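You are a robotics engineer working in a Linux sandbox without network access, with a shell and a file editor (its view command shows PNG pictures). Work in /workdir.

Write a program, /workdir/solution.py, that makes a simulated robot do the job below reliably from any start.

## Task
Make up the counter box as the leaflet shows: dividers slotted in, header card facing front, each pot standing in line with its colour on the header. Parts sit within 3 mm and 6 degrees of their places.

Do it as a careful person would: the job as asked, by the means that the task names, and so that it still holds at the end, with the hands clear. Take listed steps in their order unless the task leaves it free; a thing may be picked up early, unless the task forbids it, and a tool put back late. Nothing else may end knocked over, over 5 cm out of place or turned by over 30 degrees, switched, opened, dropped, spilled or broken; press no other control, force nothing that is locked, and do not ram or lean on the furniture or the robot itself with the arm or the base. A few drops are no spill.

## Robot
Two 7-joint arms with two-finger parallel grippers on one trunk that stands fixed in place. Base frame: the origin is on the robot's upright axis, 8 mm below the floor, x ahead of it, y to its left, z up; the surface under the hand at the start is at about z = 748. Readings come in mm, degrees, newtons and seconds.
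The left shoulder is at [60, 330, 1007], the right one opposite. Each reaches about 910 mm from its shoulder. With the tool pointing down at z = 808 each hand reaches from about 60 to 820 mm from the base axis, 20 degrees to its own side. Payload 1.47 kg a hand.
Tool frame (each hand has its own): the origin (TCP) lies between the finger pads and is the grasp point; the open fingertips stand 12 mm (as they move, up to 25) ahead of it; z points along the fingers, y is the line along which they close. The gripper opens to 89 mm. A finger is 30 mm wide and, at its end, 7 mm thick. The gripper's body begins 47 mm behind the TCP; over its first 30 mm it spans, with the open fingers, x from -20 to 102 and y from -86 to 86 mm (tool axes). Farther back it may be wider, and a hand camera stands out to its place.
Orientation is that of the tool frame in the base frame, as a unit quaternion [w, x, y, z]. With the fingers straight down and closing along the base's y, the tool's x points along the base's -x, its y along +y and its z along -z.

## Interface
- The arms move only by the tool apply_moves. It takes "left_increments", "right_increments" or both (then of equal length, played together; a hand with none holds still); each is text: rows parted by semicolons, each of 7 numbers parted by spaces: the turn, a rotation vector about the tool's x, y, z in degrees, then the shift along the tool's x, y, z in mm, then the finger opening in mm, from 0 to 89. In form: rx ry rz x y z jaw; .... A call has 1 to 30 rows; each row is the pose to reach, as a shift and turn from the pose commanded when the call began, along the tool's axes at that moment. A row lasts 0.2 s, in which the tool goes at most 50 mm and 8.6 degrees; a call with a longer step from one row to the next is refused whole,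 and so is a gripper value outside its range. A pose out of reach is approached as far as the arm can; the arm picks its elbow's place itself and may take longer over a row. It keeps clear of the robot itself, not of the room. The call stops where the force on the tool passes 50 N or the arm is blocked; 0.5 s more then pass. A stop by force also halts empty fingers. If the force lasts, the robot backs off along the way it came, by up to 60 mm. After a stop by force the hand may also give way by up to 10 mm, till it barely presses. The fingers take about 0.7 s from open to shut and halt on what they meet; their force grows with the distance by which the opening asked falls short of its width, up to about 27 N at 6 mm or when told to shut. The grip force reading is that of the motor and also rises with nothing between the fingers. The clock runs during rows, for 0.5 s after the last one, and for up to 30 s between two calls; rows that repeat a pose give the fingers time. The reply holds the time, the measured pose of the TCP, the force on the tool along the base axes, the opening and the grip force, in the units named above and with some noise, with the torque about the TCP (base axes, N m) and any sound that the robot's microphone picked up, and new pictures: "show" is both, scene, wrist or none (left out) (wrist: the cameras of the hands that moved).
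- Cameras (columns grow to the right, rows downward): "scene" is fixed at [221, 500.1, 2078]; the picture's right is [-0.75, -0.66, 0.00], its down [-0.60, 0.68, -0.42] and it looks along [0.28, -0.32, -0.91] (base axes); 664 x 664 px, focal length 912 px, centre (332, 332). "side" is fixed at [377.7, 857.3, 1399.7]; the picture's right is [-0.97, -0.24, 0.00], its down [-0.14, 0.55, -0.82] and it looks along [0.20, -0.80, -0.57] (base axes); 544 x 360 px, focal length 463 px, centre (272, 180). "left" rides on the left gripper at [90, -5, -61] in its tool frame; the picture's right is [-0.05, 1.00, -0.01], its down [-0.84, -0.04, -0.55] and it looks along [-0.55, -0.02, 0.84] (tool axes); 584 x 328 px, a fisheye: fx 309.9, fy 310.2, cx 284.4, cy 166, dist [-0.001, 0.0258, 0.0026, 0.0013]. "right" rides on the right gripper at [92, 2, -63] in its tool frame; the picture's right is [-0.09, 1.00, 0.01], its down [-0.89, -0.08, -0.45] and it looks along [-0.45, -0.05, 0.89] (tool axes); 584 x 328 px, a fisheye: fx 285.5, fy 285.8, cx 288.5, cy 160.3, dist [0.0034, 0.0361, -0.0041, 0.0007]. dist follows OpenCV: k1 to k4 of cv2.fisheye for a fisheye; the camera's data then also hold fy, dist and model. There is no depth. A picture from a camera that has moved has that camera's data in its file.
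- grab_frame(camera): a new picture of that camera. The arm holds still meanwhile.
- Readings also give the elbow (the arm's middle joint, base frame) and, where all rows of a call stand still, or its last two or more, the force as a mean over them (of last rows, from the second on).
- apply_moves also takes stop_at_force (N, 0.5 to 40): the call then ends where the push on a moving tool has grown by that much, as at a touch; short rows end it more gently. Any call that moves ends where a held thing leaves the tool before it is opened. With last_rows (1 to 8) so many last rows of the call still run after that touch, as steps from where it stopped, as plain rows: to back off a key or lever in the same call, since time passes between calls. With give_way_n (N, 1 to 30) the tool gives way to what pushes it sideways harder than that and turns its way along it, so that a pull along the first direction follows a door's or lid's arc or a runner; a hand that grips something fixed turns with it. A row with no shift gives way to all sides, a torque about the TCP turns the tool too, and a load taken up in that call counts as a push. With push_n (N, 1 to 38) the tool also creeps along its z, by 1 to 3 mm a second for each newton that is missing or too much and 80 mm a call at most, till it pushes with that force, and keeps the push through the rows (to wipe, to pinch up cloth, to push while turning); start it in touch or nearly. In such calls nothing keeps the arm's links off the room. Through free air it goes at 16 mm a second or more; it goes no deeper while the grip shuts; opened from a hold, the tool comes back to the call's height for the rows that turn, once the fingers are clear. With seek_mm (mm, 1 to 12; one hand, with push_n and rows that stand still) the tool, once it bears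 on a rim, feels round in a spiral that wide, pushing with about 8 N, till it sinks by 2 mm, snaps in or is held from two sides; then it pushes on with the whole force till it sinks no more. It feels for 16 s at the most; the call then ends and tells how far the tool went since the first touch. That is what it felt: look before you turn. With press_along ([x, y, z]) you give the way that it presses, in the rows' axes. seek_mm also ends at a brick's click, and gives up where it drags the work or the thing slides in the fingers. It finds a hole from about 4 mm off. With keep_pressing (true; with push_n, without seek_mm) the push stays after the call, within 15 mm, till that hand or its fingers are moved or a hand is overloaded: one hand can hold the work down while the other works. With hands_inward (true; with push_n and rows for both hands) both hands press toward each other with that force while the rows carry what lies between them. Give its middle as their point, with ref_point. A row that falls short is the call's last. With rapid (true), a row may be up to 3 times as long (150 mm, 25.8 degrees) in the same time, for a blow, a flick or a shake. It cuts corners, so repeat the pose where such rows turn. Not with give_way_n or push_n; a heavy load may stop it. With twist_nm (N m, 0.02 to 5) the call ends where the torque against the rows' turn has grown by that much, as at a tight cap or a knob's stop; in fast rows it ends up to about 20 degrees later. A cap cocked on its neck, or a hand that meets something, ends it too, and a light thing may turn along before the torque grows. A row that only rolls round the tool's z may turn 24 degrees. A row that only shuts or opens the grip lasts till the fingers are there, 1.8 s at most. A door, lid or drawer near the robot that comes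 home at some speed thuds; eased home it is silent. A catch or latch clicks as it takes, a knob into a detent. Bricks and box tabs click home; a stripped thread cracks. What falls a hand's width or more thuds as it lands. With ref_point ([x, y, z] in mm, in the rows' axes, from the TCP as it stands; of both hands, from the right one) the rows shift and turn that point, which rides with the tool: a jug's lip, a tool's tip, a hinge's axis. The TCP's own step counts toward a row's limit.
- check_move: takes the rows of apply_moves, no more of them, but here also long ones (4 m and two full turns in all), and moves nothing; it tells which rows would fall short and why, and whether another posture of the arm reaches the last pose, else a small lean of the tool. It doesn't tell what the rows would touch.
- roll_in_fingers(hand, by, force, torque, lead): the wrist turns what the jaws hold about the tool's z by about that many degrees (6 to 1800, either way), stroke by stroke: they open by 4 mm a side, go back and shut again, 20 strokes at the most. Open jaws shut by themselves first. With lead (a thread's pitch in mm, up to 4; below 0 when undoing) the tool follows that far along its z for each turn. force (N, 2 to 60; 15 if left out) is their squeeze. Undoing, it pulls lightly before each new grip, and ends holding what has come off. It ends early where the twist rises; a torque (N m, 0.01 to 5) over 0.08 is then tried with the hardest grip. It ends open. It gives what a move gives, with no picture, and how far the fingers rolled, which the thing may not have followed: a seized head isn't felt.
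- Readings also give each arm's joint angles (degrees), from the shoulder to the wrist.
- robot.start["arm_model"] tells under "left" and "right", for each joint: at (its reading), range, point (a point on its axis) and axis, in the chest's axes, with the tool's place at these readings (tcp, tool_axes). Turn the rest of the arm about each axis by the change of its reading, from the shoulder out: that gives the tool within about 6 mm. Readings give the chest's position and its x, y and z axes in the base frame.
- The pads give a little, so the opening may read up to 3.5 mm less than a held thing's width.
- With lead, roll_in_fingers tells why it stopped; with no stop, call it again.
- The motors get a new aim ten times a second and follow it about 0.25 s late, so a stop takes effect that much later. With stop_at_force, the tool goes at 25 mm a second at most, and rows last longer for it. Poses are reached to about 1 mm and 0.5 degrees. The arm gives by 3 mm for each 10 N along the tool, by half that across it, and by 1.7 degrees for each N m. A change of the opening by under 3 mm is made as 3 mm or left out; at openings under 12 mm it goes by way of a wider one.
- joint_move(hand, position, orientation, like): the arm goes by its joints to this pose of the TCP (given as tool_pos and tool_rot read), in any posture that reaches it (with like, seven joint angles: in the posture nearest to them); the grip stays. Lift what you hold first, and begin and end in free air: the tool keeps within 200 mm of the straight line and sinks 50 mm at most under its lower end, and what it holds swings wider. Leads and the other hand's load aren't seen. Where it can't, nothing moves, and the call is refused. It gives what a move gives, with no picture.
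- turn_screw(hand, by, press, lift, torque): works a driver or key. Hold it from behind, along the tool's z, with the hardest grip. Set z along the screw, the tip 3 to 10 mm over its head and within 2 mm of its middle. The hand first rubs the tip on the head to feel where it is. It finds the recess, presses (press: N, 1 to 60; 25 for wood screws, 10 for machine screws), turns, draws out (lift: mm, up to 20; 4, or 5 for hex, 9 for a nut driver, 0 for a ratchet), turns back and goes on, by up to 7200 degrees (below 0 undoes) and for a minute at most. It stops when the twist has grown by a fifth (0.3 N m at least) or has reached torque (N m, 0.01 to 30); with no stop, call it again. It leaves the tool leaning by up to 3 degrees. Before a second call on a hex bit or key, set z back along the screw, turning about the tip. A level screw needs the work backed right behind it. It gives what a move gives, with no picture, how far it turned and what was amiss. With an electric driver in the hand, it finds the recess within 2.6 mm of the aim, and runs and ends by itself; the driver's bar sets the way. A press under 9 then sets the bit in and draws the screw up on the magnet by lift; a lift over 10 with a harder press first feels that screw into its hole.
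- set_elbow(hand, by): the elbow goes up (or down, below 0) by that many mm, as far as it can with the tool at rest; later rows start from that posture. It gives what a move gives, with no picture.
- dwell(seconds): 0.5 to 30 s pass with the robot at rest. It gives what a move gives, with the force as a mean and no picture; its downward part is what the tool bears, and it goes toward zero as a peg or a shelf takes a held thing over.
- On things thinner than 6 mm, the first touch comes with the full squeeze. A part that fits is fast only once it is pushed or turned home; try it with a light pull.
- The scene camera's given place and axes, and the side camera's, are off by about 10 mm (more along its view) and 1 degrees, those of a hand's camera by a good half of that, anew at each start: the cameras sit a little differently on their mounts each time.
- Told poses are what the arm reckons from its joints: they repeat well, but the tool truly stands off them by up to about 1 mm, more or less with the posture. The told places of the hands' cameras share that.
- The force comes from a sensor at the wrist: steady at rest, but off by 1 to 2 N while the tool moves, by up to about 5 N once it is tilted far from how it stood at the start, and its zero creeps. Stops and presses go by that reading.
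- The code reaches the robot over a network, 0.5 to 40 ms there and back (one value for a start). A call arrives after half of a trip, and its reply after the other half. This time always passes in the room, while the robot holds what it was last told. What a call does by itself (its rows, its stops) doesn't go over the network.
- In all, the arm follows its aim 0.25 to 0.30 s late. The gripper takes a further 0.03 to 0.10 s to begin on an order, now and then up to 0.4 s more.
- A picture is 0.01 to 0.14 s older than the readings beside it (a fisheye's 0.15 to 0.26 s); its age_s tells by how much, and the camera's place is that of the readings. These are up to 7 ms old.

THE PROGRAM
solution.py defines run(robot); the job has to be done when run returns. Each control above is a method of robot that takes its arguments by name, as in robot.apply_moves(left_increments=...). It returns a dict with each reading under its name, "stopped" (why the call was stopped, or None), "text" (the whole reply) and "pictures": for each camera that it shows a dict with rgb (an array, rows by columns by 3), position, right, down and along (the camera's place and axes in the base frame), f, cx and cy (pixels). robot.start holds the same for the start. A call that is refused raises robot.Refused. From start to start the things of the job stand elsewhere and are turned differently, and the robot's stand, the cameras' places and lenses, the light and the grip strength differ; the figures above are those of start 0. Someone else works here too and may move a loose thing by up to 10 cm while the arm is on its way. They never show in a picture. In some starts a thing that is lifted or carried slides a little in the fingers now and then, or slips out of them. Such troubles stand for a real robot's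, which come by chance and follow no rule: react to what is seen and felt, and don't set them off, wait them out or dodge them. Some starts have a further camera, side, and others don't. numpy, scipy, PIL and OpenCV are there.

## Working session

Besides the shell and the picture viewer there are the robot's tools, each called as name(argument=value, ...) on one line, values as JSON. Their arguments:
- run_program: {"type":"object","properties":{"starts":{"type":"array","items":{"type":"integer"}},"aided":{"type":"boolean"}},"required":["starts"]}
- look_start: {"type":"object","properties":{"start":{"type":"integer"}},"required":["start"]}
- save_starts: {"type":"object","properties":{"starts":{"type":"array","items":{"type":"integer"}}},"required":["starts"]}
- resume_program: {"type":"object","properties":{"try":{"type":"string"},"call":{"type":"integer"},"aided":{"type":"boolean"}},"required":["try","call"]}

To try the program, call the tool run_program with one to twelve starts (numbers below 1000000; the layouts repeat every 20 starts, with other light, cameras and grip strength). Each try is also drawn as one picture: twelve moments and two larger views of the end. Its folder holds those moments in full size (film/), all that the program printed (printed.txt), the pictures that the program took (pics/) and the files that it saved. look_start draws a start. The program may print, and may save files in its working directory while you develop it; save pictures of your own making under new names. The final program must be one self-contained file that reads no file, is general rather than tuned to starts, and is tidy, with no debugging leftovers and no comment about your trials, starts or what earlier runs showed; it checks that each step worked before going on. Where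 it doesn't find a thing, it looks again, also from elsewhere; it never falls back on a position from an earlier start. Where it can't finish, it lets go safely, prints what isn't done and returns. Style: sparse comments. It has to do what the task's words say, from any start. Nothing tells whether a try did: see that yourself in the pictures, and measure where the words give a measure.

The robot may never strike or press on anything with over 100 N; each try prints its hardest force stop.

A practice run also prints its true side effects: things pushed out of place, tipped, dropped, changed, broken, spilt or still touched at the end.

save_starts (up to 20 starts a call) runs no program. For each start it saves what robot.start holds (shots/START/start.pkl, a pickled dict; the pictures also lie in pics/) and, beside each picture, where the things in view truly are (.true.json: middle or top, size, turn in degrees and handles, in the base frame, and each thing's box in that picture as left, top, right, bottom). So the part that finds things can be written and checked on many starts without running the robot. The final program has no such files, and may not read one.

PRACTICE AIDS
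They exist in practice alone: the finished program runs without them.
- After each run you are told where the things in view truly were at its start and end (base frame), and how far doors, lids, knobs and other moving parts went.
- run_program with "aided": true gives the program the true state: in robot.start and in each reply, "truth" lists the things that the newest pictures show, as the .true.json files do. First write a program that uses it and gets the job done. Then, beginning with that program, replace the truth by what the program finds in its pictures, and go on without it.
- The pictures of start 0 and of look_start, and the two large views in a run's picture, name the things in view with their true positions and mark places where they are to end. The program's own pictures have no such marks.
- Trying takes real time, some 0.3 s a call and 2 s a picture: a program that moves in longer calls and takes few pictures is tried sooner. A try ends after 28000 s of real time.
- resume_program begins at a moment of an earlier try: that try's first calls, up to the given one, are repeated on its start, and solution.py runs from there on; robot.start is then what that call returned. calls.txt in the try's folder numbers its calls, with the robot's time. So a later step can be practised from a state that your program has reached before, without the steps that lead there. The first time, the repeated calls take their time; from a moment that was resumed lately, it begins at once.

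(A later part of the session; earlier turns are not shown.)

```bash
cd /workdir && cat src/p6_bench.py
```

```text
# ---------------------------------------------------------------- the bench

TABLE_GUESS = 745.0
FREE_AIR = 70.0
WORK_DEPTH = 218.0        # the hands keep out of the leaflet's room, this far behind the box
WORK_AREA = ((380, 980), (-700, 600))


class Bench:
    """Both arms, what is known to stand on the table, and moves through free air."""

    def __init__(self, robot):
        self.robot = robot
        self.arms = [Arm(robot, name) for name in ("left", "right")]
        self.things = []
        self.box = Thing("box", flat_pose(600, 0, TABLE_GUESS + RIM, 0), BOX)

    def other(self, arm):
        return self.arms[arm is self.arms[0]]

    def table(self, arm=None):
        return (arm.box if arm else self.box.pose).p[2] - RIM

    @property
    def area(self):
        x, y, _ = self.box.pose.p
        return (x - 280, x + 380), (y - 500, y + 500)

    def obstacles(self, *but):
        top = Thing("table", flat_pose(0, 0, self.table(), 0), [block((-2000, 2000), (-2000, 2000), (-100, 0))])
        backdrop = Thing("backdrop", self.box.pose.nudged((WORK_DEPTH, 0, -RIM), 18 * EY), [block((0, 90), (-420, 35), (0, 330))])
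        return [thing for thing in (top, self.box, backdrop, *self.things) if thing not in but]

    def crowding(self, poses, jaw, *but, spare=0.0):
        """Grows as the hand comes near other things at these poses; without bound where it would touch them."""
        room = min(clearance(pose(hand_points(jaw)), self.obstacles(*but), 10) for pose in poses) + spare
        return np.inf if room < 2 else max(0.0, 10 - room) / 4

    def bare_spots(self, thing, radius):
        """Free places on the table in front of the box and beside it."""
        spots = self.box.pose(lattice((-180, 20), (-300, 300), (-RIM, -RIM), step=50))
        things = self.obstacles(thing)[1:]
        return [spot for spot in spots if spot[0] > 420 and clearance(spot + 10 * EZ[None], things, radius) >= radius]

    def look(self, arm):
        return View(self.robot.grab_frame(camera=arm.name)["pictures"][arm.name], arm)

    def route(self, arm, goal, levels):
        """Up, across and down; the wrist never turns through its far stop."""
        stops = [pose.shifted((level - pose.p[2]) * EZ) for pose, level in zip((arm.aim, goal), levels)]
        yaws = [tool_yaw(pose.R) for pose in stops]
        if abs(yaws[1] - yaws[0]) > 120:
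            stops.insert(1, Pose((stops[0].p + stops[1].p) / 2, tool_rot(np.mean(yaws), 15)))
        path, here = [], arm.aim
        for stop in (*stops, goal):
            far, turned = here.gap(stop)
            count = int(np.ceil(max(far / 20, turned / 7.5) - 1e-6))
            path += [here.towards(stop, k / count) for k in range(1, count + 1)]
            here = stop
        margin = min(10.0, arm.slack(goal), arm.slack(arm.aim))
        return [arm.within_reach(pose, margin) for pose in path] or [goal]

    def travel(self, arm, goal, jaw=None, rest=2):
        """Takes the lowest way on which hand and load pass everything, and a pot wherever it may stand."""
        points = hand_points(round(arm.gap if jaw is None else max(jaw, arm.gap)))
        if arm.load:
            points = np.vstack([points, arm.hold(skin(arm.load.blocks, 10))])
        things = [*self.obstacles(arm.load), self.other(arm).hand]
        needed = min(14.0, *(clearance(pose(points), things) for pose in (arm.aim, goal))) - 1
        low = [pose.p[2] + max(0.0, self.table() + FREE_AIR - pose(points)[:, 2].min()) for pose in (arm.aim, goal)]
        ways = []
        for levels in (low, *([max(low) + rise] * 2 for rise in (0, 12, 25, 50, 80, 120))):
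            path = self.route(arm, goal, levels)
            ways.append((min(clearance(pose(points), things) for pose in path), path))
            if ways[-1][0] >= needed:
                break
        print('      tight way',arm.name,needed,[round(w[0],1) for w in ways]) if ways[-1][0]<needed else None  #DEV
        stopped = arm.glide(max(ways, key=lambda way: way[0])[1], jaw, rest)
        if stopped:
            raise Trouble(f"the {arm.name} arm was stopped on its way: {stopped}")

    def relocate(self, arm, goal, jaw=None):
        """Takes an empty hand to the goal from high up, which also sets its posture right."""
        def raised(pose):
            return arm.within_reach(pose.shifted(max(0.0, self.table() + 200 - pose.p[2]) * EZ))

        arm.aside = False
        if arm.aim.gap(raised(arm.aim))[0] > 5:
            self.travel(arm, raised(arm.aim), rest=0)
        arm.swing(raised(goal))
        self.travel(arm, goal, jaw)

    def reach_out(self, arm, goal, jaw):
        if arm.aside or arm.awkward:
            self.relocate(arm, goal, jaw)
        else:
            self.travel(arm, goal, jaw)

    def park(self, arm):
        if arm.aside != "parked":
            self.relocate(arm, Pose((400, arm.side * 620, self.table() + 240), tool_rot(arm.side * 30, 0)))
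            arm.aside = "parked"

    def withdraw(self, arm):
        """Parks an arm that is near the other hand's load, which a swing would not mind."""
        self.travel(arm, Pose((450, arm.side * 380, self.table() + 240), tool_rot(arm.side * 20)), rest=0)
        self.park(arm)

    def grasp(self, arm, thing, tool, width, askew=0.0):
        """Goes on from a pose that is ready for it, and backs off again if that fails."""
        goal, jaw = thing.pose @ tool, arm.jaw
        near = goal.nudged(-22 * EZ)
        arm.move(near, step=15, angle=4)
        short = arm.feel(goal.nudged(-7 * EZ), 6, 5)
        short = short + 7 if short else arm.feel(goal, 4, 2)
        say(arm,f'   grasp short {short:.1f}') if short else None  #DEV
        if short:
            arm.move(arm.pose.nudged((tip_depth(jaw) - tip_depth(width) - 0.2) * EZ))
        if short > 6 or not arm.grip(thing, thing.pose.inv() @ arm.aim, width, askew):
            say(arm,'   missed')  #DEV
            arm.set_jaw(jaw)
            arm.move(near)
            raise Trouble(f"the fingers missed the {thing.name}")

    def set_down(self, arm, place, start, jaw):
        """Lowers the load from `start` above the place until it bears, and lets go."""
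        def tool(height):
            return place.shifted(height * EZ) @ arm.hold.inv()

        arm.feel(tool(start), 6, 5)
        arm.settle(tool(start))
        if arm.feel(tool(4), 5, 5) > 4:
            arm.move(tool(start), step=10)
            raise Trouble(f"the {arm.load.name} met something on its way down")
        arm.feel(tool(-8), 4, 1.5)
        say(arm,f'   lowered {(arm.pose@arm.hold).p[2]-place.p[2]:.1f}')  #DEV
        arm.release(place, jaw)

    def put_away(self, arm):
        """Lowers the load over a free place until it bears, and lets go there."""
        points = (arm.pose @ arm.hold)(skin(arm.load.blocks, 10))
        foot = np.r_[points.mean(0)[:2], points[:, 2].min()]
        spot = min(self.bare_spots(arm.load, 55) or [foot], key=lambda spot: np.linalg.norm(spot - foot))
        self.travel(arm, arm.within_reach(arm.aim.shifted(spot - foot + FREE_AIR * EZ), 40))
        arm.feel(arm.aim.shifted((self.table() - spot[2] - FREE_AIR - 8) * EZ), 4, 5)
        arm.release(arm.pose @ arm.hold, arm.width + 14)

    def view_from(self, arm, target, yaw, tilt, distance):
        """Looks at the target: more slantwise, more from the shoulder's side and from farther off as need be."""
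        for _ in range(50):
            pose = arm.eye_pose(target, yaw, tilt, distance)
            if arm.wrist(pose)[2] < self.table() + 200 or arm.slack(pose) < 25 and tilt > 35:
                distance += 12
            elif arm.slack(pose) < 25:
                yaw, tilt = yaw + 0.15 * wrap(arm.bearing(target) - yaw), tilt + 3
            else:
                break
        self.relocate(arm, arm.within_reach(pose), OPEN)
        return self.look(arm)

    def box_in(self, view):
        """The box's pose as this picture has it, or as the arm knew it."""
        known = view.arm.box
        lock = lock_box(view, known, others=[*self.things, self.other(view.arm).hand])
        print('      lock',view.arm.name,lock and (len(lock.points),(known.inv()@lock.box).p,rotvec((known.inv()@lock.box).R)))  #DEV
        if lock is None or np.any(np.array(known.gap(lock.box)) > (4, 1.5)):
            return known
        x = least_squares(lambda x: np.r_[lock.misfit(known.nudged(x[:3], x[3:]), view.camera), x[:3], x[3:] / 0.2],
                          np.zeros(6)).x
        return known.nudged(x[:3], x[3:])

    def spot_box(self, views):
        pose, score = top_search(views, ROUGH_BOX, np.arange(-40, 41, 4), TABLE_GUESS + RIM, WORK_AREA)
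        if score > 0.65:
            self.box.pose = pose
        return score > 0.65

    def find_box(self):
        by_name = {arm.name: arm for arm in self.arms}
        views = [View(picture, by_name.get(name)) for name, picture in self.robot.start["pictures"].items()]
        for arm in self.arms:
            arm.centre_wrist()
        for arm in self.arms:
            if self.spot_box(views):
                return
            self.park(self.other(arm))
            views.append(self.view_from(arm, np.array([600, arm.side * 150, TABLE_GUESS]), 0, 10, 420))
        if not self.spot_box(views[-2:]):
            raise Trouble("the box was not found")

    def calibrate(self, arm):
        """Finds the box exactly, and with it how the arm's camera sits; gives the pictures."""
        self.park(self.other(arm))
        views, locks, guess = [], [], self.box.pose
        for attempt, (turned, tilt, distance) in enumerate(
                ((0, 5, 280), (-55, 10, 230), (0, -18, 210), (55, 10, 230), (0, 25, 240), (-25, 0, 250), (25, 0, 250))):
            if attempt > 4 and len(locks) > 3:
                break
            views.append(self.view_from(arm, guess.p, 0.6 * arm.bearing(guess.p) + turned, tilt, distance))
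            yaws = guess.yaw + np.arange(-10, 11) / (10 if locks else 1)
            guess, _ = top_search(views[-1:], BOX_LAYERS, yaws, guess.p[2], around(guess.p, 24 if locks else 60))
            lock = lock_box(views[-1], guess, (14, 7, 3, 2, 1.5))
            if lock and len(lock.points) > 60:
                locks.append(lock)
                guess = flat_pose(*lock.box.p, lock.box.yaw)
        if len(locks) < 3:
            self.spot_box(views)
            raise Trouble(f"the {arm.name} camera did not make out the box")
        arm.box, arm.mount = calibrate(locks)
        print('calibrated',arm.name,len(locks),arm.box.p,round(arm.box.yaw,2),arm.mount)  #DEV
        self.box.pose, arm.board = arm.box, board_shade(views, arm.box)
        return views

    def views_round(self, arm, target, distance=240):
        """Pictures of one place from three sides."""
        self.park(self.other(arm))
        return [self.view_from(arm, target, 0.6 * arm.bearing(target) + turned, tilt, distance)
                for turned, tilt in ((-60, 28), (0, 0), (60, 28))]

    def overview(self, arm, shift=0.0):
        """Pictures of the arm's side of the table."""
        self.park(self.other(arm))
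        views = []
        for x, y, tilt in ((170, 130, 20), (100, 330, 10), (-90, 240, 0)):
            target = self.box.pose((x + shift / 2, arm.side * (y + shift), -20))
            views.append(self.view_from(arm, target, 0.4 * arm.bearing(target), tilt, 350))
        return views
```

```bash
cd /workdir && cat src/p7_plan.py
```

```text
# ---------------------------------------------------------------- grips

POT_JAW, POT_LOOSE, POT_WIDE = 50, 44, 58
HOVER, POKE_GAP = 50.0, 8.0
HALF_IN = 20.0            # a card this far above its seat stands by itself


def tipped(point, angle):
    """A turn about the x axis through `point`."""
    return Pose(point) @ Pose(R=turn(angle * EX)) @ Pose(-np.asarray(point, float))


def cheapest(options, extra):
    """The best of (cost, choice) options; `extra` tells the costs that are slow to work out."""
    best = (np.inf, None)
    for cost, choice in sorted(options, key=lambda option: option[0]):
        if cost >= best[0]:
            break
        best = min(best, (cost + extra(choice), choice), key=lambda option: option[0])
    return best


@dataclass
class CardGrip:
    """How to take a card. One that stands far off is hooked by its top and tipped forward with its rack."""
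    arm: Arm
    kind: Kind
    tool: Pose
    flip: Pose
    tip: float = 0.0
    hook: float = 0.0

    @property
    def jaw(self):
        return 28 if self.hook else 20

    def poses(self, card):
        """Ready, round the card, gripping it, and with the card drawn out."""
        towards = np.sign(card.inv()(self.arm.shoulder)[1])
        round_it = card @ tipped(self.kind.height * EZ, -towards * self.hook)
        round_it = round_it.nudged(towards * self.hook / 5 * EY)
        held = card @ tipped((0, towards * self.kind.rack[1], -RACK_FLOOR), -towards * self.tip)
        return [pose @ self.tool for pose in (round_it.nudged(45 * EZ), round_it, held, held.nudged(24 * EZ))]


def pinch_tool(x, depth, side, lean):
    """Fingers on the faces of a card whose edge is the x axis; their lower corner is `depth` below it."""
    R = tool_rot(side, lean)
    return Pose((x, 0, 15 * abs(np.sin(np.radians(lean))) - depth) - tip_depth(3) * R[:, 2], R)


def card_tool(kind, offset, side, lean):
    return pinch_tool(offset, kind.pinch, side, lean).shifted(kind.height * EZ)


def plan_card(bench, card, seat):
    """The easiest grip with which one arm both takes the card and puts it in its seat."""
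    kind, options = card.kind, []
    offsets = (-23, -20) if kind is SHORT else range(-100, 101, 20)
    for arm, side, offset, lean, flip in itertools.product(bench.arms, (0, 180), offsets, range(0, 41, 5), kind.flips):
        tool = card_tool(kind, offset * (-1 if side else 1), side, lean)
        seated = arm.box @ seat @ flip @ tool
        cost = (arm.strain(seated, seated.shifted((DEPTH + HOVER) * EZ))
                + abs(offset - 10 * (kind is not SHORT)) / 45 + abs(lean - 15) / 15)
        for tip in (0,) if kind is SHORT else (0, 12, 18, 24):
            for hook in range(tip, 49, 6) if tip else (0,):
                grip = CardGrip(arm, kind, tool, flip, tip, hook)
                strain = arm.strain(*grip.poses(card.pose)[1:]) if cost < np.inf else cost
                if strain < np.inf:
                    options.append((cost + strain + 2 * bool(tip) + tip / 20 + hook / 20, grip))
                    if arm.slack(grip.poses(card.pose)[1]) > 25:
                        break

    def crowding(grip):
        seated = bench.box.pose @ seat @ grip.flip @ grip.tool
        return max(bench.crowding(grip.poses(card.pose)[:3], grip.jaw, card), bench.crowding([seated], 14, card))

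    best = cheapest(options, crowding)
    if best[1] is None:
        raise Trouble(f"no hand can get at the {kind.name}")
    g=best[1]; print('   plan',kind.name,g.arm.name,round(best[0],1),'off',g.tool(tip_depth(3)*EZ)[0].round(),'lean',np.degrees(np.arcsin(g.tool.R[0,2])).round(),'tip',g.tip,g.hook,[round(g.arm.slack(p)) for p in g.poses(card.pose)])  #DEV
    return best[1]


def plan_seat(bench, arm, card, seat, tool, lift=0.0):
    """Cost and way round for bringing a card that is held like this to within `lift` of its seat."""
    def seated(box, way):
        return (box @ way @ tool).shifted(lift * EZ)

    if abs(tool.R[1, 1]) < 0.9 or tool.R[2, 2] > -0.6 or abs(tool(tip_depth(3) * EZ)[0]) > card.kind.length / 2 - 7:
        return np.inf, None
    ways = [seat @ flip for flip in card.kind.flips]
    return cheapest([(arm.strain(seated(arm.box, way), seated(arm.box, way).shifted((DEPTH + 10 - lift) * EZ)), way) for way in ways],
                    lambda way: bench.crowding([seated(bench.box.pose, way)], 14, card))


@lru_cache(maxsize=None)
def loose_grips(kind):
    """Cost, tool, skew, opening and width of the grips on a card's faces and, for a divider, on its long edges."""
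    grips, half, skews = [], kind.length / 2, range(-30, 31, 15)
    for cost, edge, reach in ((0, Pose(kind.height * EZ), half), (4, Pose(R=turn(180 * EY)), half),
                              *((2, Pose(kind.middle + s * half * EX, turn(s * 90 * EY)), kind.height / 2) for s in (-1, 1))):
        places = [-reach, *lattice((19 - reach, reach - 19), step=19)[:, 0], reach]
        for x, depth, side, lean, skew in itertools.product(places, (19, 12), (0, 180), range(-30, 46, 15), skews):
            tool = edge @ tipped(-depth / 2 * EZ, skew) @ pinch_tool(x, depth, side, lean)
            doubt = abs(skew) / 12 + (19 - depth) / 5 + abs(lean - 10) / 40 + 4 * (abs(x) == reach)
            grips.append((cost + doubt, tool, skew, 16 + abs(skew) // 3, 3))
    for x, depth, side, lean, skew, face in () if kind is HEADER else itertools.product(
            lattice((10 - half, half - 10), step=15)[:, 0], (9, 4), (0, 180), (0, 10, 20, 30), skews, (-90, 90)):
        tool = Pose(kind.middle, turn((face + skew) * EX)) @ pinch_tool(x, depth + abs(skew) / 3, side, lean)
        grips += [(3 + abs(skew) / 8 + (9 - depth) / 5 + lean / 12 + (50 - jaw) / 5, tool, skew, jaw, kind.height) for jaw in (50, 44)]
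    return [(cost + abs(abs(tool(25 * EZ)[0]) - 30) / (kind.length / 5), tool, *rest) for cost, tool, *rest in grips]


def plan_pickup(bench, card, pose):
    """Cost and grip for picking up a card that lies in this pose; the tips may come down on what it lies on."""
    grips = [grip for grip in loose_grips(card.kind) if pose.R[2] @ grip[1].R[:, 2] < -0.45]
    hands = [(pose @ tool).nudged(-(2 if width == 3 else 6) * EZ) for _, tool, _, _, width in grips]
    tips = [hand(np.vstack([corners(b) for b in finger_blocks(grip[3])[::4]])) for hand, grip in zip(hands, grips)]
    free = distances(np.reshape(tips, (-1, 16, 3)), bench.obstacles(card), 3).min(1) > 1
    options = [(grips[k][0] + arm.strain(hands[k], hands[k].nudged(-40 * EZ)), (arm, hands[k], *grips[k][1:]))
               for k in np.flatnonzero(free) for arm in bench.arms]

    def crowding(choice):
        hand, jaw = choice[1], choice[4]
        cost = bench.crowding([hand], jaw, card, spare=1)
        return cost if cost == np.inf else bench.crowding([hand.nudged(-back * EZ) for back in (7, 22, 40)], jaw, card, spare=1)

    cost, choice = cheapest(options, crowding)
    return cost, choice and (choice[0], *choice[2:])


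def plan_poke(bench, card, shift):
    """Cost, arm and pose of the shut fingers from which they push the card by `shift`."""
    way, middle = unit(shift), card.kind.middle
    edges = card.pose([0 * EZ, 2 * middle, *(middle + s * card.kind.length / 2 * EX for s in (-1, 1))])
    edge, options = edges[np.argmin(edges @ way)], []
    for arm, yaw, lean, aside in itertools.product(bench.arms, range(-120, 121, 15), (0, 15, 30), (0, -11, 11)):
        R = tool_rot(yaw, lean)
        tips = lattice((-15, 15), (-7, 7), [tip_depth(0)] * 2, step=30) @ R.T
        lowest = tips[tips[:, 2] < tips[:, 2].min() + 1].mean(0)
        place = edge + aside * np.cross(EZ, way) - (POKE_GAP + np.max((tips - lowest) @ way)) * way
        tool = Pose(np.r_[place[:2], max(bench.table(), edge[2] - 10)] - lowest, R)
        options.append((arm.strain(tool, tool.shifted(shift)) + lean / 30 + abs(aside) / 8, (arm, tool, shift)))
    return cheapest(options, lambda choice: bench.crowding(
        [choice[1].shifted(t * shift + 4 * EZ) for t in (0, 0.5, 1)], 0, card, spare=1))


def plan_push(bench, card):
    """Arm, pose of the shut fingers, and a push after which the card can be picked up; None if there is none."""
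    points, things = card.pose(skin(card.blocks, 8)), bench.obstacles(card)[1:]
    least, options = min(2.0, clearance(points, things)) - 3, []
    for way, far in itertools.product(circle(4) @ turn(card.pose.yaw * EZ).T, (20, 40, 60, 90)):
        if all(clearance(points + gone * way, things) > least for gone in range(10, far + 1, 10)):
            cost, choice = plan_poke(bench, card, far * way)
            options.append((cost + far / 25, choice))
    return cheapest(options, lambda choice: plan_pickup(bench, card, card.pose.shifted(choice[2]))[0])[1]


def in_air(arm, tool):
    """The cost of a pose between the two arms: the fingers had best point down or inwards."""
    z = tool.R[:, 2]
    return np.inf if z[2] > 0.15 else arm.strain(tool) + 1.5 * (1 + z[2]) + 6 * max(0.0, arm.side * z[1] + 0.2)


def wrists_apart(arm, tool, other_tool):
    apart = tool(-WRIST_BACK * EZ) - other_tool(-WRIST_BACK * EZ)
    return arm.side * apart[1] > 120 and np.linalg.norm(apart) > 200


def top_grips(bench, giver, seat):
    """Cost and tool of the grips on the top edge that are open to the other hand."""
    card, kind, taker, grips = giver.load, giver.load.kind, bench.other(giver), []
    hand = Thing("hand", giver.hold.inv(), giver.hand.blocks)
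    offsets = (-42, -32, -23, 23, 32, 42) if kind is SHORT else range(-100, 101, 25)
    for offset, side, lean in itertools.product(offsets, (0, 180), (-30, -15, 0, 15, 30)):
        tool = card_tool(kind, offset, side, lean)
        room = min(clearance(tool.shifted(up * EZ)(hand_points(24)), [hand], 35) for up in (0, 35))
        if room > 6:
            cost = min(10.0, plan_seat(bench, taker, card, seat, tool)[0], plan_seat(bench, taker, card, seat, tool, HALF_IN)[0] + 3)
            grips.append((cost + (35 - room) / 8 + abs(offset) / 60, tool))
    return grips


def plan_taking(taker, giving, pose, grips):
    """Cost and tool for taking over a card at `pose` from the hand at `giving`."""
    return cheapest(grips, lambda tool: in_air(taker, pose @ tool) if wrists_apart(taker, pose @ tool, giving) else np.inf)


def plan_show(bench, giver, grips):
    """Where the giver holds its card up to the other hand, for a look and for one of these grips."""
    spot, tool, options = np.array([480, 0, bench.table() + 190]), giver.hold.inv(), []
    for yaw, roll, pitch in itertools.product(range(0, 360, 30), range(-90, 91, 30), range(-60, 61, 30)):
        pose = Pose(spot, turn(yaw * EZ) @ turn(roll * EX) @ turn(pitch * EY)).nudged(-giver.load.kind.middle)
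        low = pose(corners(giver.load.kind.block))[:, 2].min()
        pose = pose.shifted(max(0.0, bench.table() + 110 - low) * EZ)
        options.append((in_air(giver, pose @ tool) + 1.5 * abs(pose.R[0, 1]) + abs(pitch) / 60, pose))
    cost, pose = cheapest(options, lambda pose: plan_taking(bench.other(giver), pose @ tool, pose, grips)[0] if grips else 0)
    if pose is None:
        raise Trouble(f"the {giver.load.name} cannot be passed to the other hand")
    print('   show plan',giver.name,round(cost,1),'z',(pose@tool).R[:,2],'yaw',round(tool_yaw((pose@tool).R)),'card up',pose.R[:,2],len(grips))  #DEV
    return pose @ tool


def pot_tool(lean):
    """The fingers stay on the lid, above the walls of a cell."""
    R = tool_rot(0, lean)
    depth = 14 - 15 * np.sin(np.radians(lean))
    return Pose((POT_HEIGHT - depth) * EZ - tip_depth(2 * POT_RADIUS) * R[:, 2], R)


def best_turn(bench, arm, pot, place, tool, jaw):
    """Cost and pose of the best way round to have the hand on a pot that stands at `place`."""
    def crowding(pose):
        over_rim = clearance((pose @ tool)(hand_points(jaw)), [bench.box], 5)
        unseen = hidden_from((pose @ tool)(arm.lens.p - 35 * EZ), pose(15 * circle(6) + POT_HEIGHT * EZ), bench.obstacles(pot))
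        cost = bench.crowding([pose @ tool], jaw, pot, bench.box)
        if cost == np.inf and jaw == POT_LOOSE:
            cost = 10 + 8 * bench.crowding([pose @ tool], jaw, pot, bench.box, spare=3)
        return cost + (np.inf if over_rim < 0 else (5 - over_rim) / 4) + 5 * unseen.mean()

    poses = [flat_pose(*place, bench.box.pose.yaw + yaw) for yaw in range(-135, 136, 15)]
    return cheapest([(arm.strain(pose @ tool, (pose @ tool).shifted(65 * EZ)) + abs(pose.yaw) / 200, pose)
                     for pose in poses], crowding)


def plan_pot(bench, arm, pot, place, jaw):
    """Cost and grip for taking a standing pot and setting it down at `place` with this arm."""
    def both_ends(tool):
        taking = best_turn(bench, arm, pot, pot.pose.p, tool, jaw)[0]
        return taking if taking == np.inf else taking + best_turn(bench, arm, pot, place, tool, POT_LOOSE)[0]

    return cheapest([(abs(lean - 9) / 12, pot_tool(lean)) for lean in range(5, 31, 5)], both_ends)


def plan_rest(bench, arm, pot, tool):
    """Cost and pose for setting a pot on the table: standing if the grip allows, else with its lid to the robot."""
    slant = np.degrees(np.arctan2(tool.R[2, 0], -tool.R[2, 2]))
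    leans = [(0, slant)] * int(abs(slant) < 64) + [(6, np.clip(slant - 90 * np.sign(slant), -35, 50))] * int(abs(slant) > 40)
    options = []
    for (cost, lean), yaw, spot in itertools.product(leans, range(-120, 121, 30), bench.bare_spots(pot, 55)):
        R = tool_rot(yaw, lean) @ tool.R.T
        upright = abs(R[2, 2])
        middle = spot + (POT_HEIGHT / 2 * upright + POT_RADIUS * np.sqrt(max(0, 1 - upright ** 2))) * EZ
        pose = Pose(middle - POT_HEIGHT / 2 * R[:, 2], R)
        cost += bool(cost) * (abs(heading(-R[:, 2])) / 40 + 8 * upright)
        options.append((cost + abs(spot[1]) / 250 + np.linalg.norm(spot - pot.pose.p) / 400, pose))
    return cheapest(options, lambda pose: arm.strain(pose @ tool) + bench.crowding([pose @ tool], POT_WIDE, pot)
                    if arm.strain(pose @ tool) < np.inf else np.inf)


def plan_rescue(bench, pot):
    """Arm, grip and opening for picking up a pot in whatever pose; None if there is no way."""
    options, rests = [], {}
    for arm, spin, slant in itertools.product(bench.arms, range(0, 360, 15), range(-165, 166, 15)):
        R = tool_rot(spin, slant)
        down = -(pot.pose.R @ R)[2, 2]
        strain = arm.strain(pot.pose @ Pose(35 * EZ - 19 * R[:, 2], R)) if down > 0.55 else np.inf
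        for along, depth, jaw in itertools.product((8, 18, 30, 42, 51), (9, 5, 1), (POT_WIDE, POT_LOOSE + 2)):
            if strain < np.inf:
                cost = (strain + 2 * (1 - down) + abs(along - 33) / 15 + (9 - depth) / 4 + (POT_WIDE - jaw) / 8
                        + 6 * (abs(slant) > 64))
                options.append((cost, (arm, Pose(along * EZ + (depth - tip_depth(37)) * R[:, 2], R), jaw, slant)))

    def extra(choice):
        arm, tool, jaw, slant = choice
        poses = [(pot.pose @ tool).nudged(-back * EZ) for back in (0, 20, 45)]
        cost = bench.crowding(poses[:1], jaw, pot, spare=1.5)
        if cost == np.inf or bench.crowding(poses[1:], jaw, pot, spare=1.5) + arm.strain(*poses) == np.inf:
            return np.inf
        if (arm, slant) not in rests:
            rests[arm, slant] = plan_rest(bench, arm, pot, tool)[0] - 6 * (abs(slant) > 64)
        return cost + rests[arm, slant]

    cost, choice = cheapest(options, extra)
    if choice: print('   rescue plan',pot.name,pot.pose(29*EZ).round(),'axis',pot.pose.R[:,2],choice[0].name,round(cost,1),'slant',choice[3],'jaw',choice[2],'tips',choice[1](24*EZ).round(),'z',(pot.pose@choice[1]).R[:,2],'rest',round(rests[choice[0],choice[3]],1))  #DEV
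    return choice and choice[:3]
```

```bash
cd /workdir && cat src/p8_cards.py
```

```text
# ---------------------------------------------------------------- dividers and header

class Rack:
    """The cards of one kind: finds them in their rack and draws them out."""

    def __init__(self, bench, kind):
        self.bench, self.kind = bench, kind
        self.base = Thing("rack", None, rack_bars(kind))
        self.waiting = {slot: Thing(kind.name, None, [kind.block], kind) for slot in kind.slots}
        self.fresh, self.misses = False, 0

    @property
    def parts(self):
        return [self.base, *self.waiting.values()]

    def others(self):
        return [thing for thing in (self.bench.box, *self.bench.things) if thing not in self.parts]

    def stand(self, pose):
        if self.base.pose is None:
            self.bench.things += self.parts
        self.base.pose = pose
        for slot, card in self.waiting.items():
            card.pose = pose.nudged(slot * EY)

    def find(self, views):
        """Searches the whole table, or round the place where the rack last stood."""
        last = self.base.pose
        if last:
            yaws, area = last.yaw + np.arange(-45, 46, 3), around(last.p, 130)
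        else:
            yaws, area = np.arange(30, 151, 3) if self.kind is HEADER else np.arange(0, 180, 3), self.bench.area
        pose = find_rack(views, self.kind, list(self.waiting), yaws, self.bench.table(), area, self.others())
        if pose:
            self.stand(pose)
        return pose is not None

    def adjust(self, views):
        """Follows a rack that has been nudged."""
        pose, sharpness = edge_search(views, self.base.pose, *rack_model(self.kind, self.waiting), (12, 12, 0, 0, 0, 6), self.others())
        if sharpness > 0.35:
            self.stand(pose)

    def sight(self, arm):
        """A fresh look at the rack from some way off, and from elsewhere if need be."""
        target, views = self.base.pose(self.kind.height / 2 * EZ), []
        for turned, distance in ((0, 300), (-30, 360), (30, 360)):
            views.append(self.bench.view_from(arm, target, 0.4 * arm.bearing(target) + turned, 28, distance))
            if self.find(views):
                return
        raise Trouble(f"the {self.kind.name} was not found in its rack")

    def next_card(self):
        return min(self.waiting.items(), key=lambda item: np.linalg.norm(item[1].pose.p - self.bench.box.pose.p))

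    def take(self, seat):
        bench, (slot, card) = self.bench, self.next_card()
        self.misses += 1
        arm = plan_card(bench, card, seat).arm
        if not self.fresh:
            bench.park(bench.other(arm))
            self.sight(arm)
        self.fresh = False
        grip = plan_card(bench, card, seat)
        arm = grip.arm
        if not bench.other(arm).aside:
            bench.park(bench.other(arm))
        bench.reach_out(arm, grip.poses(card.pose)[0], grip.jaw)
        view = bench.look(arm)
        edges, blocks = rack_model(self.kind, self.waiting)
        level = self.base.pose.shifted((bench.table(arm) + RACK_FLOOR - self.base.pose.p[2]) * EZ)
        pose, sharpness = edge_search([view], level, edges, blocks, (7 * (self.kind is SHORT), 6, 0, 0, 0, 3), self.others())
        print('      hover',round(sharpness,2),(level.inv()@pose).p,round((level.inv()@pose).yaw,1))  #DEV
        if sharpness < 0.3:
            raise Trouble(f"the {self.kind.name} is not where it was")
        self.stand(pose)
        ready, round_it, held, drawn = grip.poses(card.pose)
        arm.move(ready.towards(round_it, 0.4))
        if arm.feel(round_it, 6, 5) > 3:
            arm.move(ready)
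            raise Trouble(f"the fingers met something at the {self.kind.name}")
        if grip.tip:
            arm.move(held, step=5, angle=2.5, rest=1)
        if not arm.grip(card, grip.tool, 3):
            arm.set_jaw(grip.jaw)
            arm.move(drawn)
            raise Trouble(f"the fingers missed the {self.kind.name}")
        self.misses = 0
        arm.move(drawn, step=5)
        say(arm,'   drawn')  #DEV
        del self.waiting[slot]
        self.fresh = True


class Fitting:
    """Brings one card into one seat, from its rack or from wherever it has fallen."""

    def __init__(self, bench, racks, pots, kind, seat):
        self.bench, self.racks, self.pots, self.kind, self.seat = bench, racks, pots, kind, seat
        self.card, self.known_hold = None, False

    @property
    def holder(self):
        return next((arm for arm in self.bench.arms if self.card and arm.load is self.card), None)

    def run(self):
        rack = self.racks[self.kind]
        if self.card is None or self.card in rack.waiting.values():
            slot, self.card = rack.next_card()
            if rack.misses < 2:
                rack.take(self.seat)
                self.known_hold = True
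            else:
                del rack.waiting[slot]
                rack.misses = 0
        if not self.holder and self.recover():
            return
        for _ in range(3):
            if self.known_hold and self.way_in():
                return self.slot_in(self.holder)
            self.regrip(self.holder)
        raise Trouble(f"no hand has the {self.kind.name} by its top edge")

    def way_in(self):
        arm = self.holder
        return plan_seat(self.bench, arm, self.card, self.seat, arm.hold.inv(), HALF_IN)[1]

    def post(self, arm, goal):
        """Puts the idle hand where it sees the box and the card above it, clear of the card's way there."""
        bench, helper, target = self.bench, self.bench.other(arm), self.bench.box.pose(45 * EZ)
        way = [arm.aim, *bench.route(arm, goal, (arm.aim.p[2], goal.p[2]))[::-3]]
        passing = [replace(thing, pose=pose @ hold) for pose in way for thing, hold in ((arm.hand, Pose()), (arm.load, arm.hold))]
        liked = 110 if self.kind is SHORT else 135
        options = []
        for distance, tilt, yaw in itertools.product((290, 340, 390, 440), (68, 60), range(95, 146, 10)):
            pose = helper.eye_pose(target, bench.box.pose.yaw + helper.side * yaw, -tilt, distance)
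            there = helper.aim.gap(pose)[0] < 3
            options.append((distance / 50 + abs(yaw - liked) / 15 - tilt / 10 - 2.5 * there, there, pose))
        for _, there, pose in sorted(options, key=lambda option: option[0]):
            points = pose(hand_points(OPEN))
            if helper.slack(pose) > 15 and clearance(points, bench.obstacles()) > 20 and clearance(points, passing, 70) > 55:
                if not there:
                    bench.relocate(helper, pose, OPEN)
                helper.aside = "watching"
                return
        raise Trouble("the idle hand has no place to watch from")

    def watch(self, arm, box):
        """A picture from the idle hand, the step from the frame of `arm` to its own, and what may hide the card."""
        view = self.bench.look(self.bench.other(arm))
        across = self.bench.box_in(view) @ box.inv()
        others = self.bench.obstacles(self.card, *(rack.base for rack in self.racks.values()))
        return view, across, [replace(thing, pose=across @ thing.pose) for thing in (arm.hand, *others)]

    def measure(self, arm, box):
        """Takes note of how the card has slid in the fingers; tells whether it was seen."""
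        view, across, others = self.watch(arm, box)
        match, guess = CardMatch([view], self.kind, others), across @ self.card.pose
        pose, likeness = match.in_fingers(guess, arm.pinch, 1)
        if likeness < LIKE_CARD:
            pose, likeness = match.in_fingers(guess, arm.pinch, 2.5)
        if likeness > LIKE_CARD / 2 and (self.kind is not SHORT or max(pose.gap(guess)) > 2):
            arm.hold = (across @ arm.pose).inv() @ pose
        return likeness > LIKE_CARD / 2

    def slot_in(self, arm):
        bench, card, box, seat = self.bench, self.card, arm.box, self.way_in()
        for x, y in ((0, 0), (-1.2, 0), (0, 1.2), (0, -1.2), (1.5, 0), (-2.5, 0), (0, 2.4), (0, -2.4)):
            def tool(height):
                return box.nudged((x - (self.kind is SHORT), y, height)) @ seat @ arm.hold.inv()

            self.post(arm, tool(DEPTH + HOVER))
            bench.travel(arm, tool(DEPTH + HOVER))
            card.pose, self.known_hold = arm.pose @ arm.hold, False
            box = bench.box_in(bench.look(arm))
            if not self.measure(arm, box) and (x or y) or not self.way_in():
                raise Trouble(f"the {card.name} has slid too far in the fingers")
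            arm.move(tool(DEPTH + 5), step=12, angle=3)
            arm.settle(tool(DEPTH + 5))
            short = arm.feel(tool(DEPTH - 8), 5, 2) or arm.feel(tool(5), 9, 5) or arm.feel(tool(-4), 9, 2)
            height = (box.inv() @ arm.pose @ arm.hold).p[2] + DEPTH
            say(arm,f'   inserted {short:.1f} {height:.1f}')  #DEV
            if height < 4 or height < HALF_IN and bench.crowding([tool(0)], 3, card) == np.inf:
                break
            arm.move(tool(DEPTH + HOVER), step=10)
        else:
            raise Trouble(f"the {card.name} would not go into its slot")
        arm.set_jaw(14)
        card.pose, arm.load = box @ seat, None
        arm.move(arm.within_reach(arm.aim.shifted(60 * EZ)), step=15, rest=2)
        view, across, others = self.watch(arm, box)
        pose, sharpness = edge_search([view], across @ card.pose, card_edges(self.kind, 4), card.blocks, (0, 0, 6, 0, 3, 0), others)
        off = (across @ card.pose).inv() @ pose
        print('      seated',round(sharpness,2),off.p,round(off.tilt,1))  #DEV
        if max(height, off.p[2] + abs(off.R[2, 0]) * self.kind.length / 3) > 2.5 or sharpness < 0.25:
            self.press_home()

    def press_home(self):
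        """Presses on the card's top edge with shut fingers, and feels that it is down."""
        bench, kind = self.bench, self.kind
        for x in (0,) if kind is SHORT else (-PITCH, PITCH):
            tools = [(arm, arm.box @ self.seat @ pinch_tool(x, 0, side, lean).shifted(kind.height * EZ), lean)
                     for arm in bench.arms for side in (0, 180) for lean in range(0, 41, 5)]
            _, (arm, tool) = cheapest([(min(arm.strain(tool), 99) + lean / 15 + 3 * bool(arm.aside), (arm, tool))
                                       for arm, tool, lean in tools], lambda _: 0)
            if not bench.other(arm).aside:
                bench.park(bench.other(arm))
            bench.reach_out(arm, tool.shifted((HALF_IN + 8) * EZ), 0)
            arm.feel(tool.shifted(4 * EZ), 14, 4) or arm.feel(tool.shifted(-6 * EZ), 10, 2)
            height = arm.pose.p[2] - tool.p[2]
            say(arm,f'   pressed {height:.1f}')  #DEV
            arm.move(tool.shifted(50 * EZ), step=15)
            if height > 3.5:
                raise Trouble(f"the {kind.name} does not go right down")

    def locate(self):
        """Finds the loose card in pictures from both hands; gives the pictures."""
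        bench, card, views = self.bench, self.card, []
        for distance, least in ((200 + self.kind.length / 3, LIKE_CARD), (400, LIKE_CARD / 2)):
            target = np.r_[card.pose(self.kind.middle)[:2], bench.table() + 25]
            for arm in sorted(bench.arms, key=lambda arm: bool(arm.aside)):
                views += bench.views_round(arm, target, distance)
            for rack in self.racks.values():
                rack.adjust(views[::2])
            pose = CardMatch(views, self.kind, bench.obstacles(card)).search(card.pose, bench.table(), least)
            if pose:
                card.pose = pose
                print('   rescue: card at',pose(self.kind.middle).round(),round(pose.yaw),round(pose.tilt))  #DEV
                return views
        raise Trouble(f"the {card.name} was not found again")

    def lay_flat(self, table):
        """A card that is seen all but flat on the table lies flat on it."""
        pose, middle = self.card.pose, self.kind.middle
        if pose(corners(self.kind.block))[:, 2].max() < table + 7.5:
            R = turn(np.degrees(np.cross(pose.R[:, 1], EZ)) * np.sign(pose.R[2, 1])) @ pose.R
            self.card.pose = Pose(np.r_[pose(middle)[:2], table + 1.5], R).nudged(-middle)

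    def recover(self):
        """Picks the loose card up; tells whether it has turned out to sit in its seat instead."""
        bench, card = self.bench, self.card
        self.known_hold = self.racks[self.kind].fresh = False
        for _ in range(4):
            views = self.locate()
            seats = [bench.box.pose @ self.seat @ flip for flip in self.kind.flips]
            if any(np.all(np.array(card.pose.gap(seat)) < (6, 4)) for seat in seats):
                self.press_home()
                card.pose = seats[0]
                return True
            self.lay_flat(bench.table())
            cost, plan = plan_pickup(bench, card, card.pose)
            if plan:
                print('   rescue plan',plan[0].name,round(cost,1),'tips',plan[1](24*EZ).round(),'z',(card.pose@plan[1]).R[:,2],plan[2:])  #DEV
                self.pick_up(views, *plan)
                return False
            if not self.push() and not self.pots.make_room(card):
                raise Trouble(f"no hand can get at the {card.name}")
        raise Trouble(f"the {card.name} cannot be picked up where it lies")

    def pick_up(self, views, arm, tool, skew, jaw, width):
        bench, card = self.bench, self.card
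        bench.park(bench.other(arm))
        bench.relocate(arm, (card.pose @ tool).nudged(-45 * EZ), jaw)
        views = [view for view in views if view.arm is arm] + [bench.look(arm)] * 2
        was=card.pose  #DEV
        card.pose = CardMatch(views, self.kind, bench.obstacles(card)).polish(card.pose, np.repeat([1, 0], 3))
        self.lay_flat(bench.table(arm))
        print('      hover',card.pose.p-was.p)  #DEV
        bench.grasp(arm, card, tool, width, abs(skew) / 3)
        say(arm,'   gripped')  #DEV
        arm.square_up()
        arm.feel(arm.within_reach(arm.aim.shifted(45 * EZ)), 15, 5)
        say(arm,'   lifted')  #DEV

    def push(self):
        """Pushes the card to where the fingers can get round it; False if there is no way."""
        plan = plan_push(self.bench, self.card)
        if plan is None:
            return False
        arm, tool, shift = plan
        print('   rescue push',arm.name,tool.p,shift)  #DEV
        self.bench.park(self.bench.other(arm))
        self.bench.relocate(arm, tool.shifted(40 * EZ), 0)
        if arm.feel(tool, 4, 3):
            arm.move(arm.pose.shifted(1.2 * EZ))
        start = arm.aim
        arm.feel(start.shifted(shift + POKE_GAP * unit(shift)), 8, 5)
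        say(arm,'   pushed')  #DEV
        self.card.pose = self.card.pose.shifted(shift)
        arm.move(arm.aim.towards(start, 0.2), arm.within_reach(arm.aim.shifted(50 * EZ)), step=15)
        return True

    def inspect(self, giver):
        """The pose of the held card as the other hand sees it, from three sides."""
        bench, card, eye = self.bench, self.card, self.bench.other(giver)
        card.pose = giver.pose @ giver.hold
        middle, points = card.pose(self.kind.middle), card.pose(face_rows(self.kind)[:, :3])
        options, views = [], []
        for yaw, tilt, farther in itertools.product(range(-120, 121, 20), range(-70, 31, 20), (0, 50)):
            pose = eye.eye_pose(middle, yaw, tilt, 170 + self.kind.length / 3 + farther)
            camera = pose @ eye.lens
            options.append((in_air(eye, pose) + 5 * (1 - abs(camera.R[:, 2] @ card.pose.R[:, 1])) + farther / 40
                            + 8 * hidden_from(camera.p, points, [giver.hand]).mean(), pose))

        def crowding(pose):
            if any((pose @ eye.lens).R[:, 2] @ view.camera.R[:, 2] > 0.85 for view in views):
                return np.inf
            near = clearance(pose(hand_points(OPEN)), [giver.hand, *bench.obstacles()], 40) < 35
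            return np.inf if near or not wrists_apart(eye, pose, giver.pose) else 0.0

        for _ in range(3):
            _, pose = cheapest(options, crowding)
            if pose:
                eye.aside = False
                bench.travel(eye, pose, OPEN)
                views.append(bench.look(eye))
        if len(views) < 2:
            raise Trouble(f"the other hand cannot get a look at the {card.name}")
        match = CardMatch(views, self.kind, [giver.hand, *bench.obstacles(card)])
        pose, likeness = match.in_fingers(card.pose, giver.pinch, 2.5, (3, 3, 2, 4 + giver.width / 5, 1.5, 3))
        if likeness < LIKE_CARD / 2:
            raise Trouble(f"the {card.name} is not seen in the hand")
        card.pose = match.right_way_round(pose, card.pose)
        giver.hold = giver.pose.inv() @ card.pose
        giver.square_up()

    def regrip(self, giver):
        """Shows the card to the other hand, which takes it by the top edge unless it is already held there."""
        bench, card, taker = self.bench, self.card, self.bench.other(giver)
        bench.park(taker)
        bench.travel(giver, plan_show(bench, giver, [] if self.way_in() else top_grips(bench, giver, self.seat)))
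        say(giver,'   showing')  #DEV
        self.inspect(giver)
        self.known_hold = True
        tool = not self.way_in() and plan_taking(taker, giver.pose, card.pose, top_grips(bench, giver, self.seat))[1]
        if tool:
            bench.travel(taker, (card.pose @ tool).nudged(-40 * EZ), 24)
            bench.grasp(taker, card, tool, 3, 2)
            say(taker,'   taken over')  #DEV
            giver.release(card.pose, giver.width + 16, 60)
        arm = self.holder
        bench.withdraw(bench.other(arm))
        if self.way_in():
            bench.travel(arm, arm.box.nudged((DEPTH + HOVER) * EZ) @ self.way_in() @ arm.hold.inv())
```

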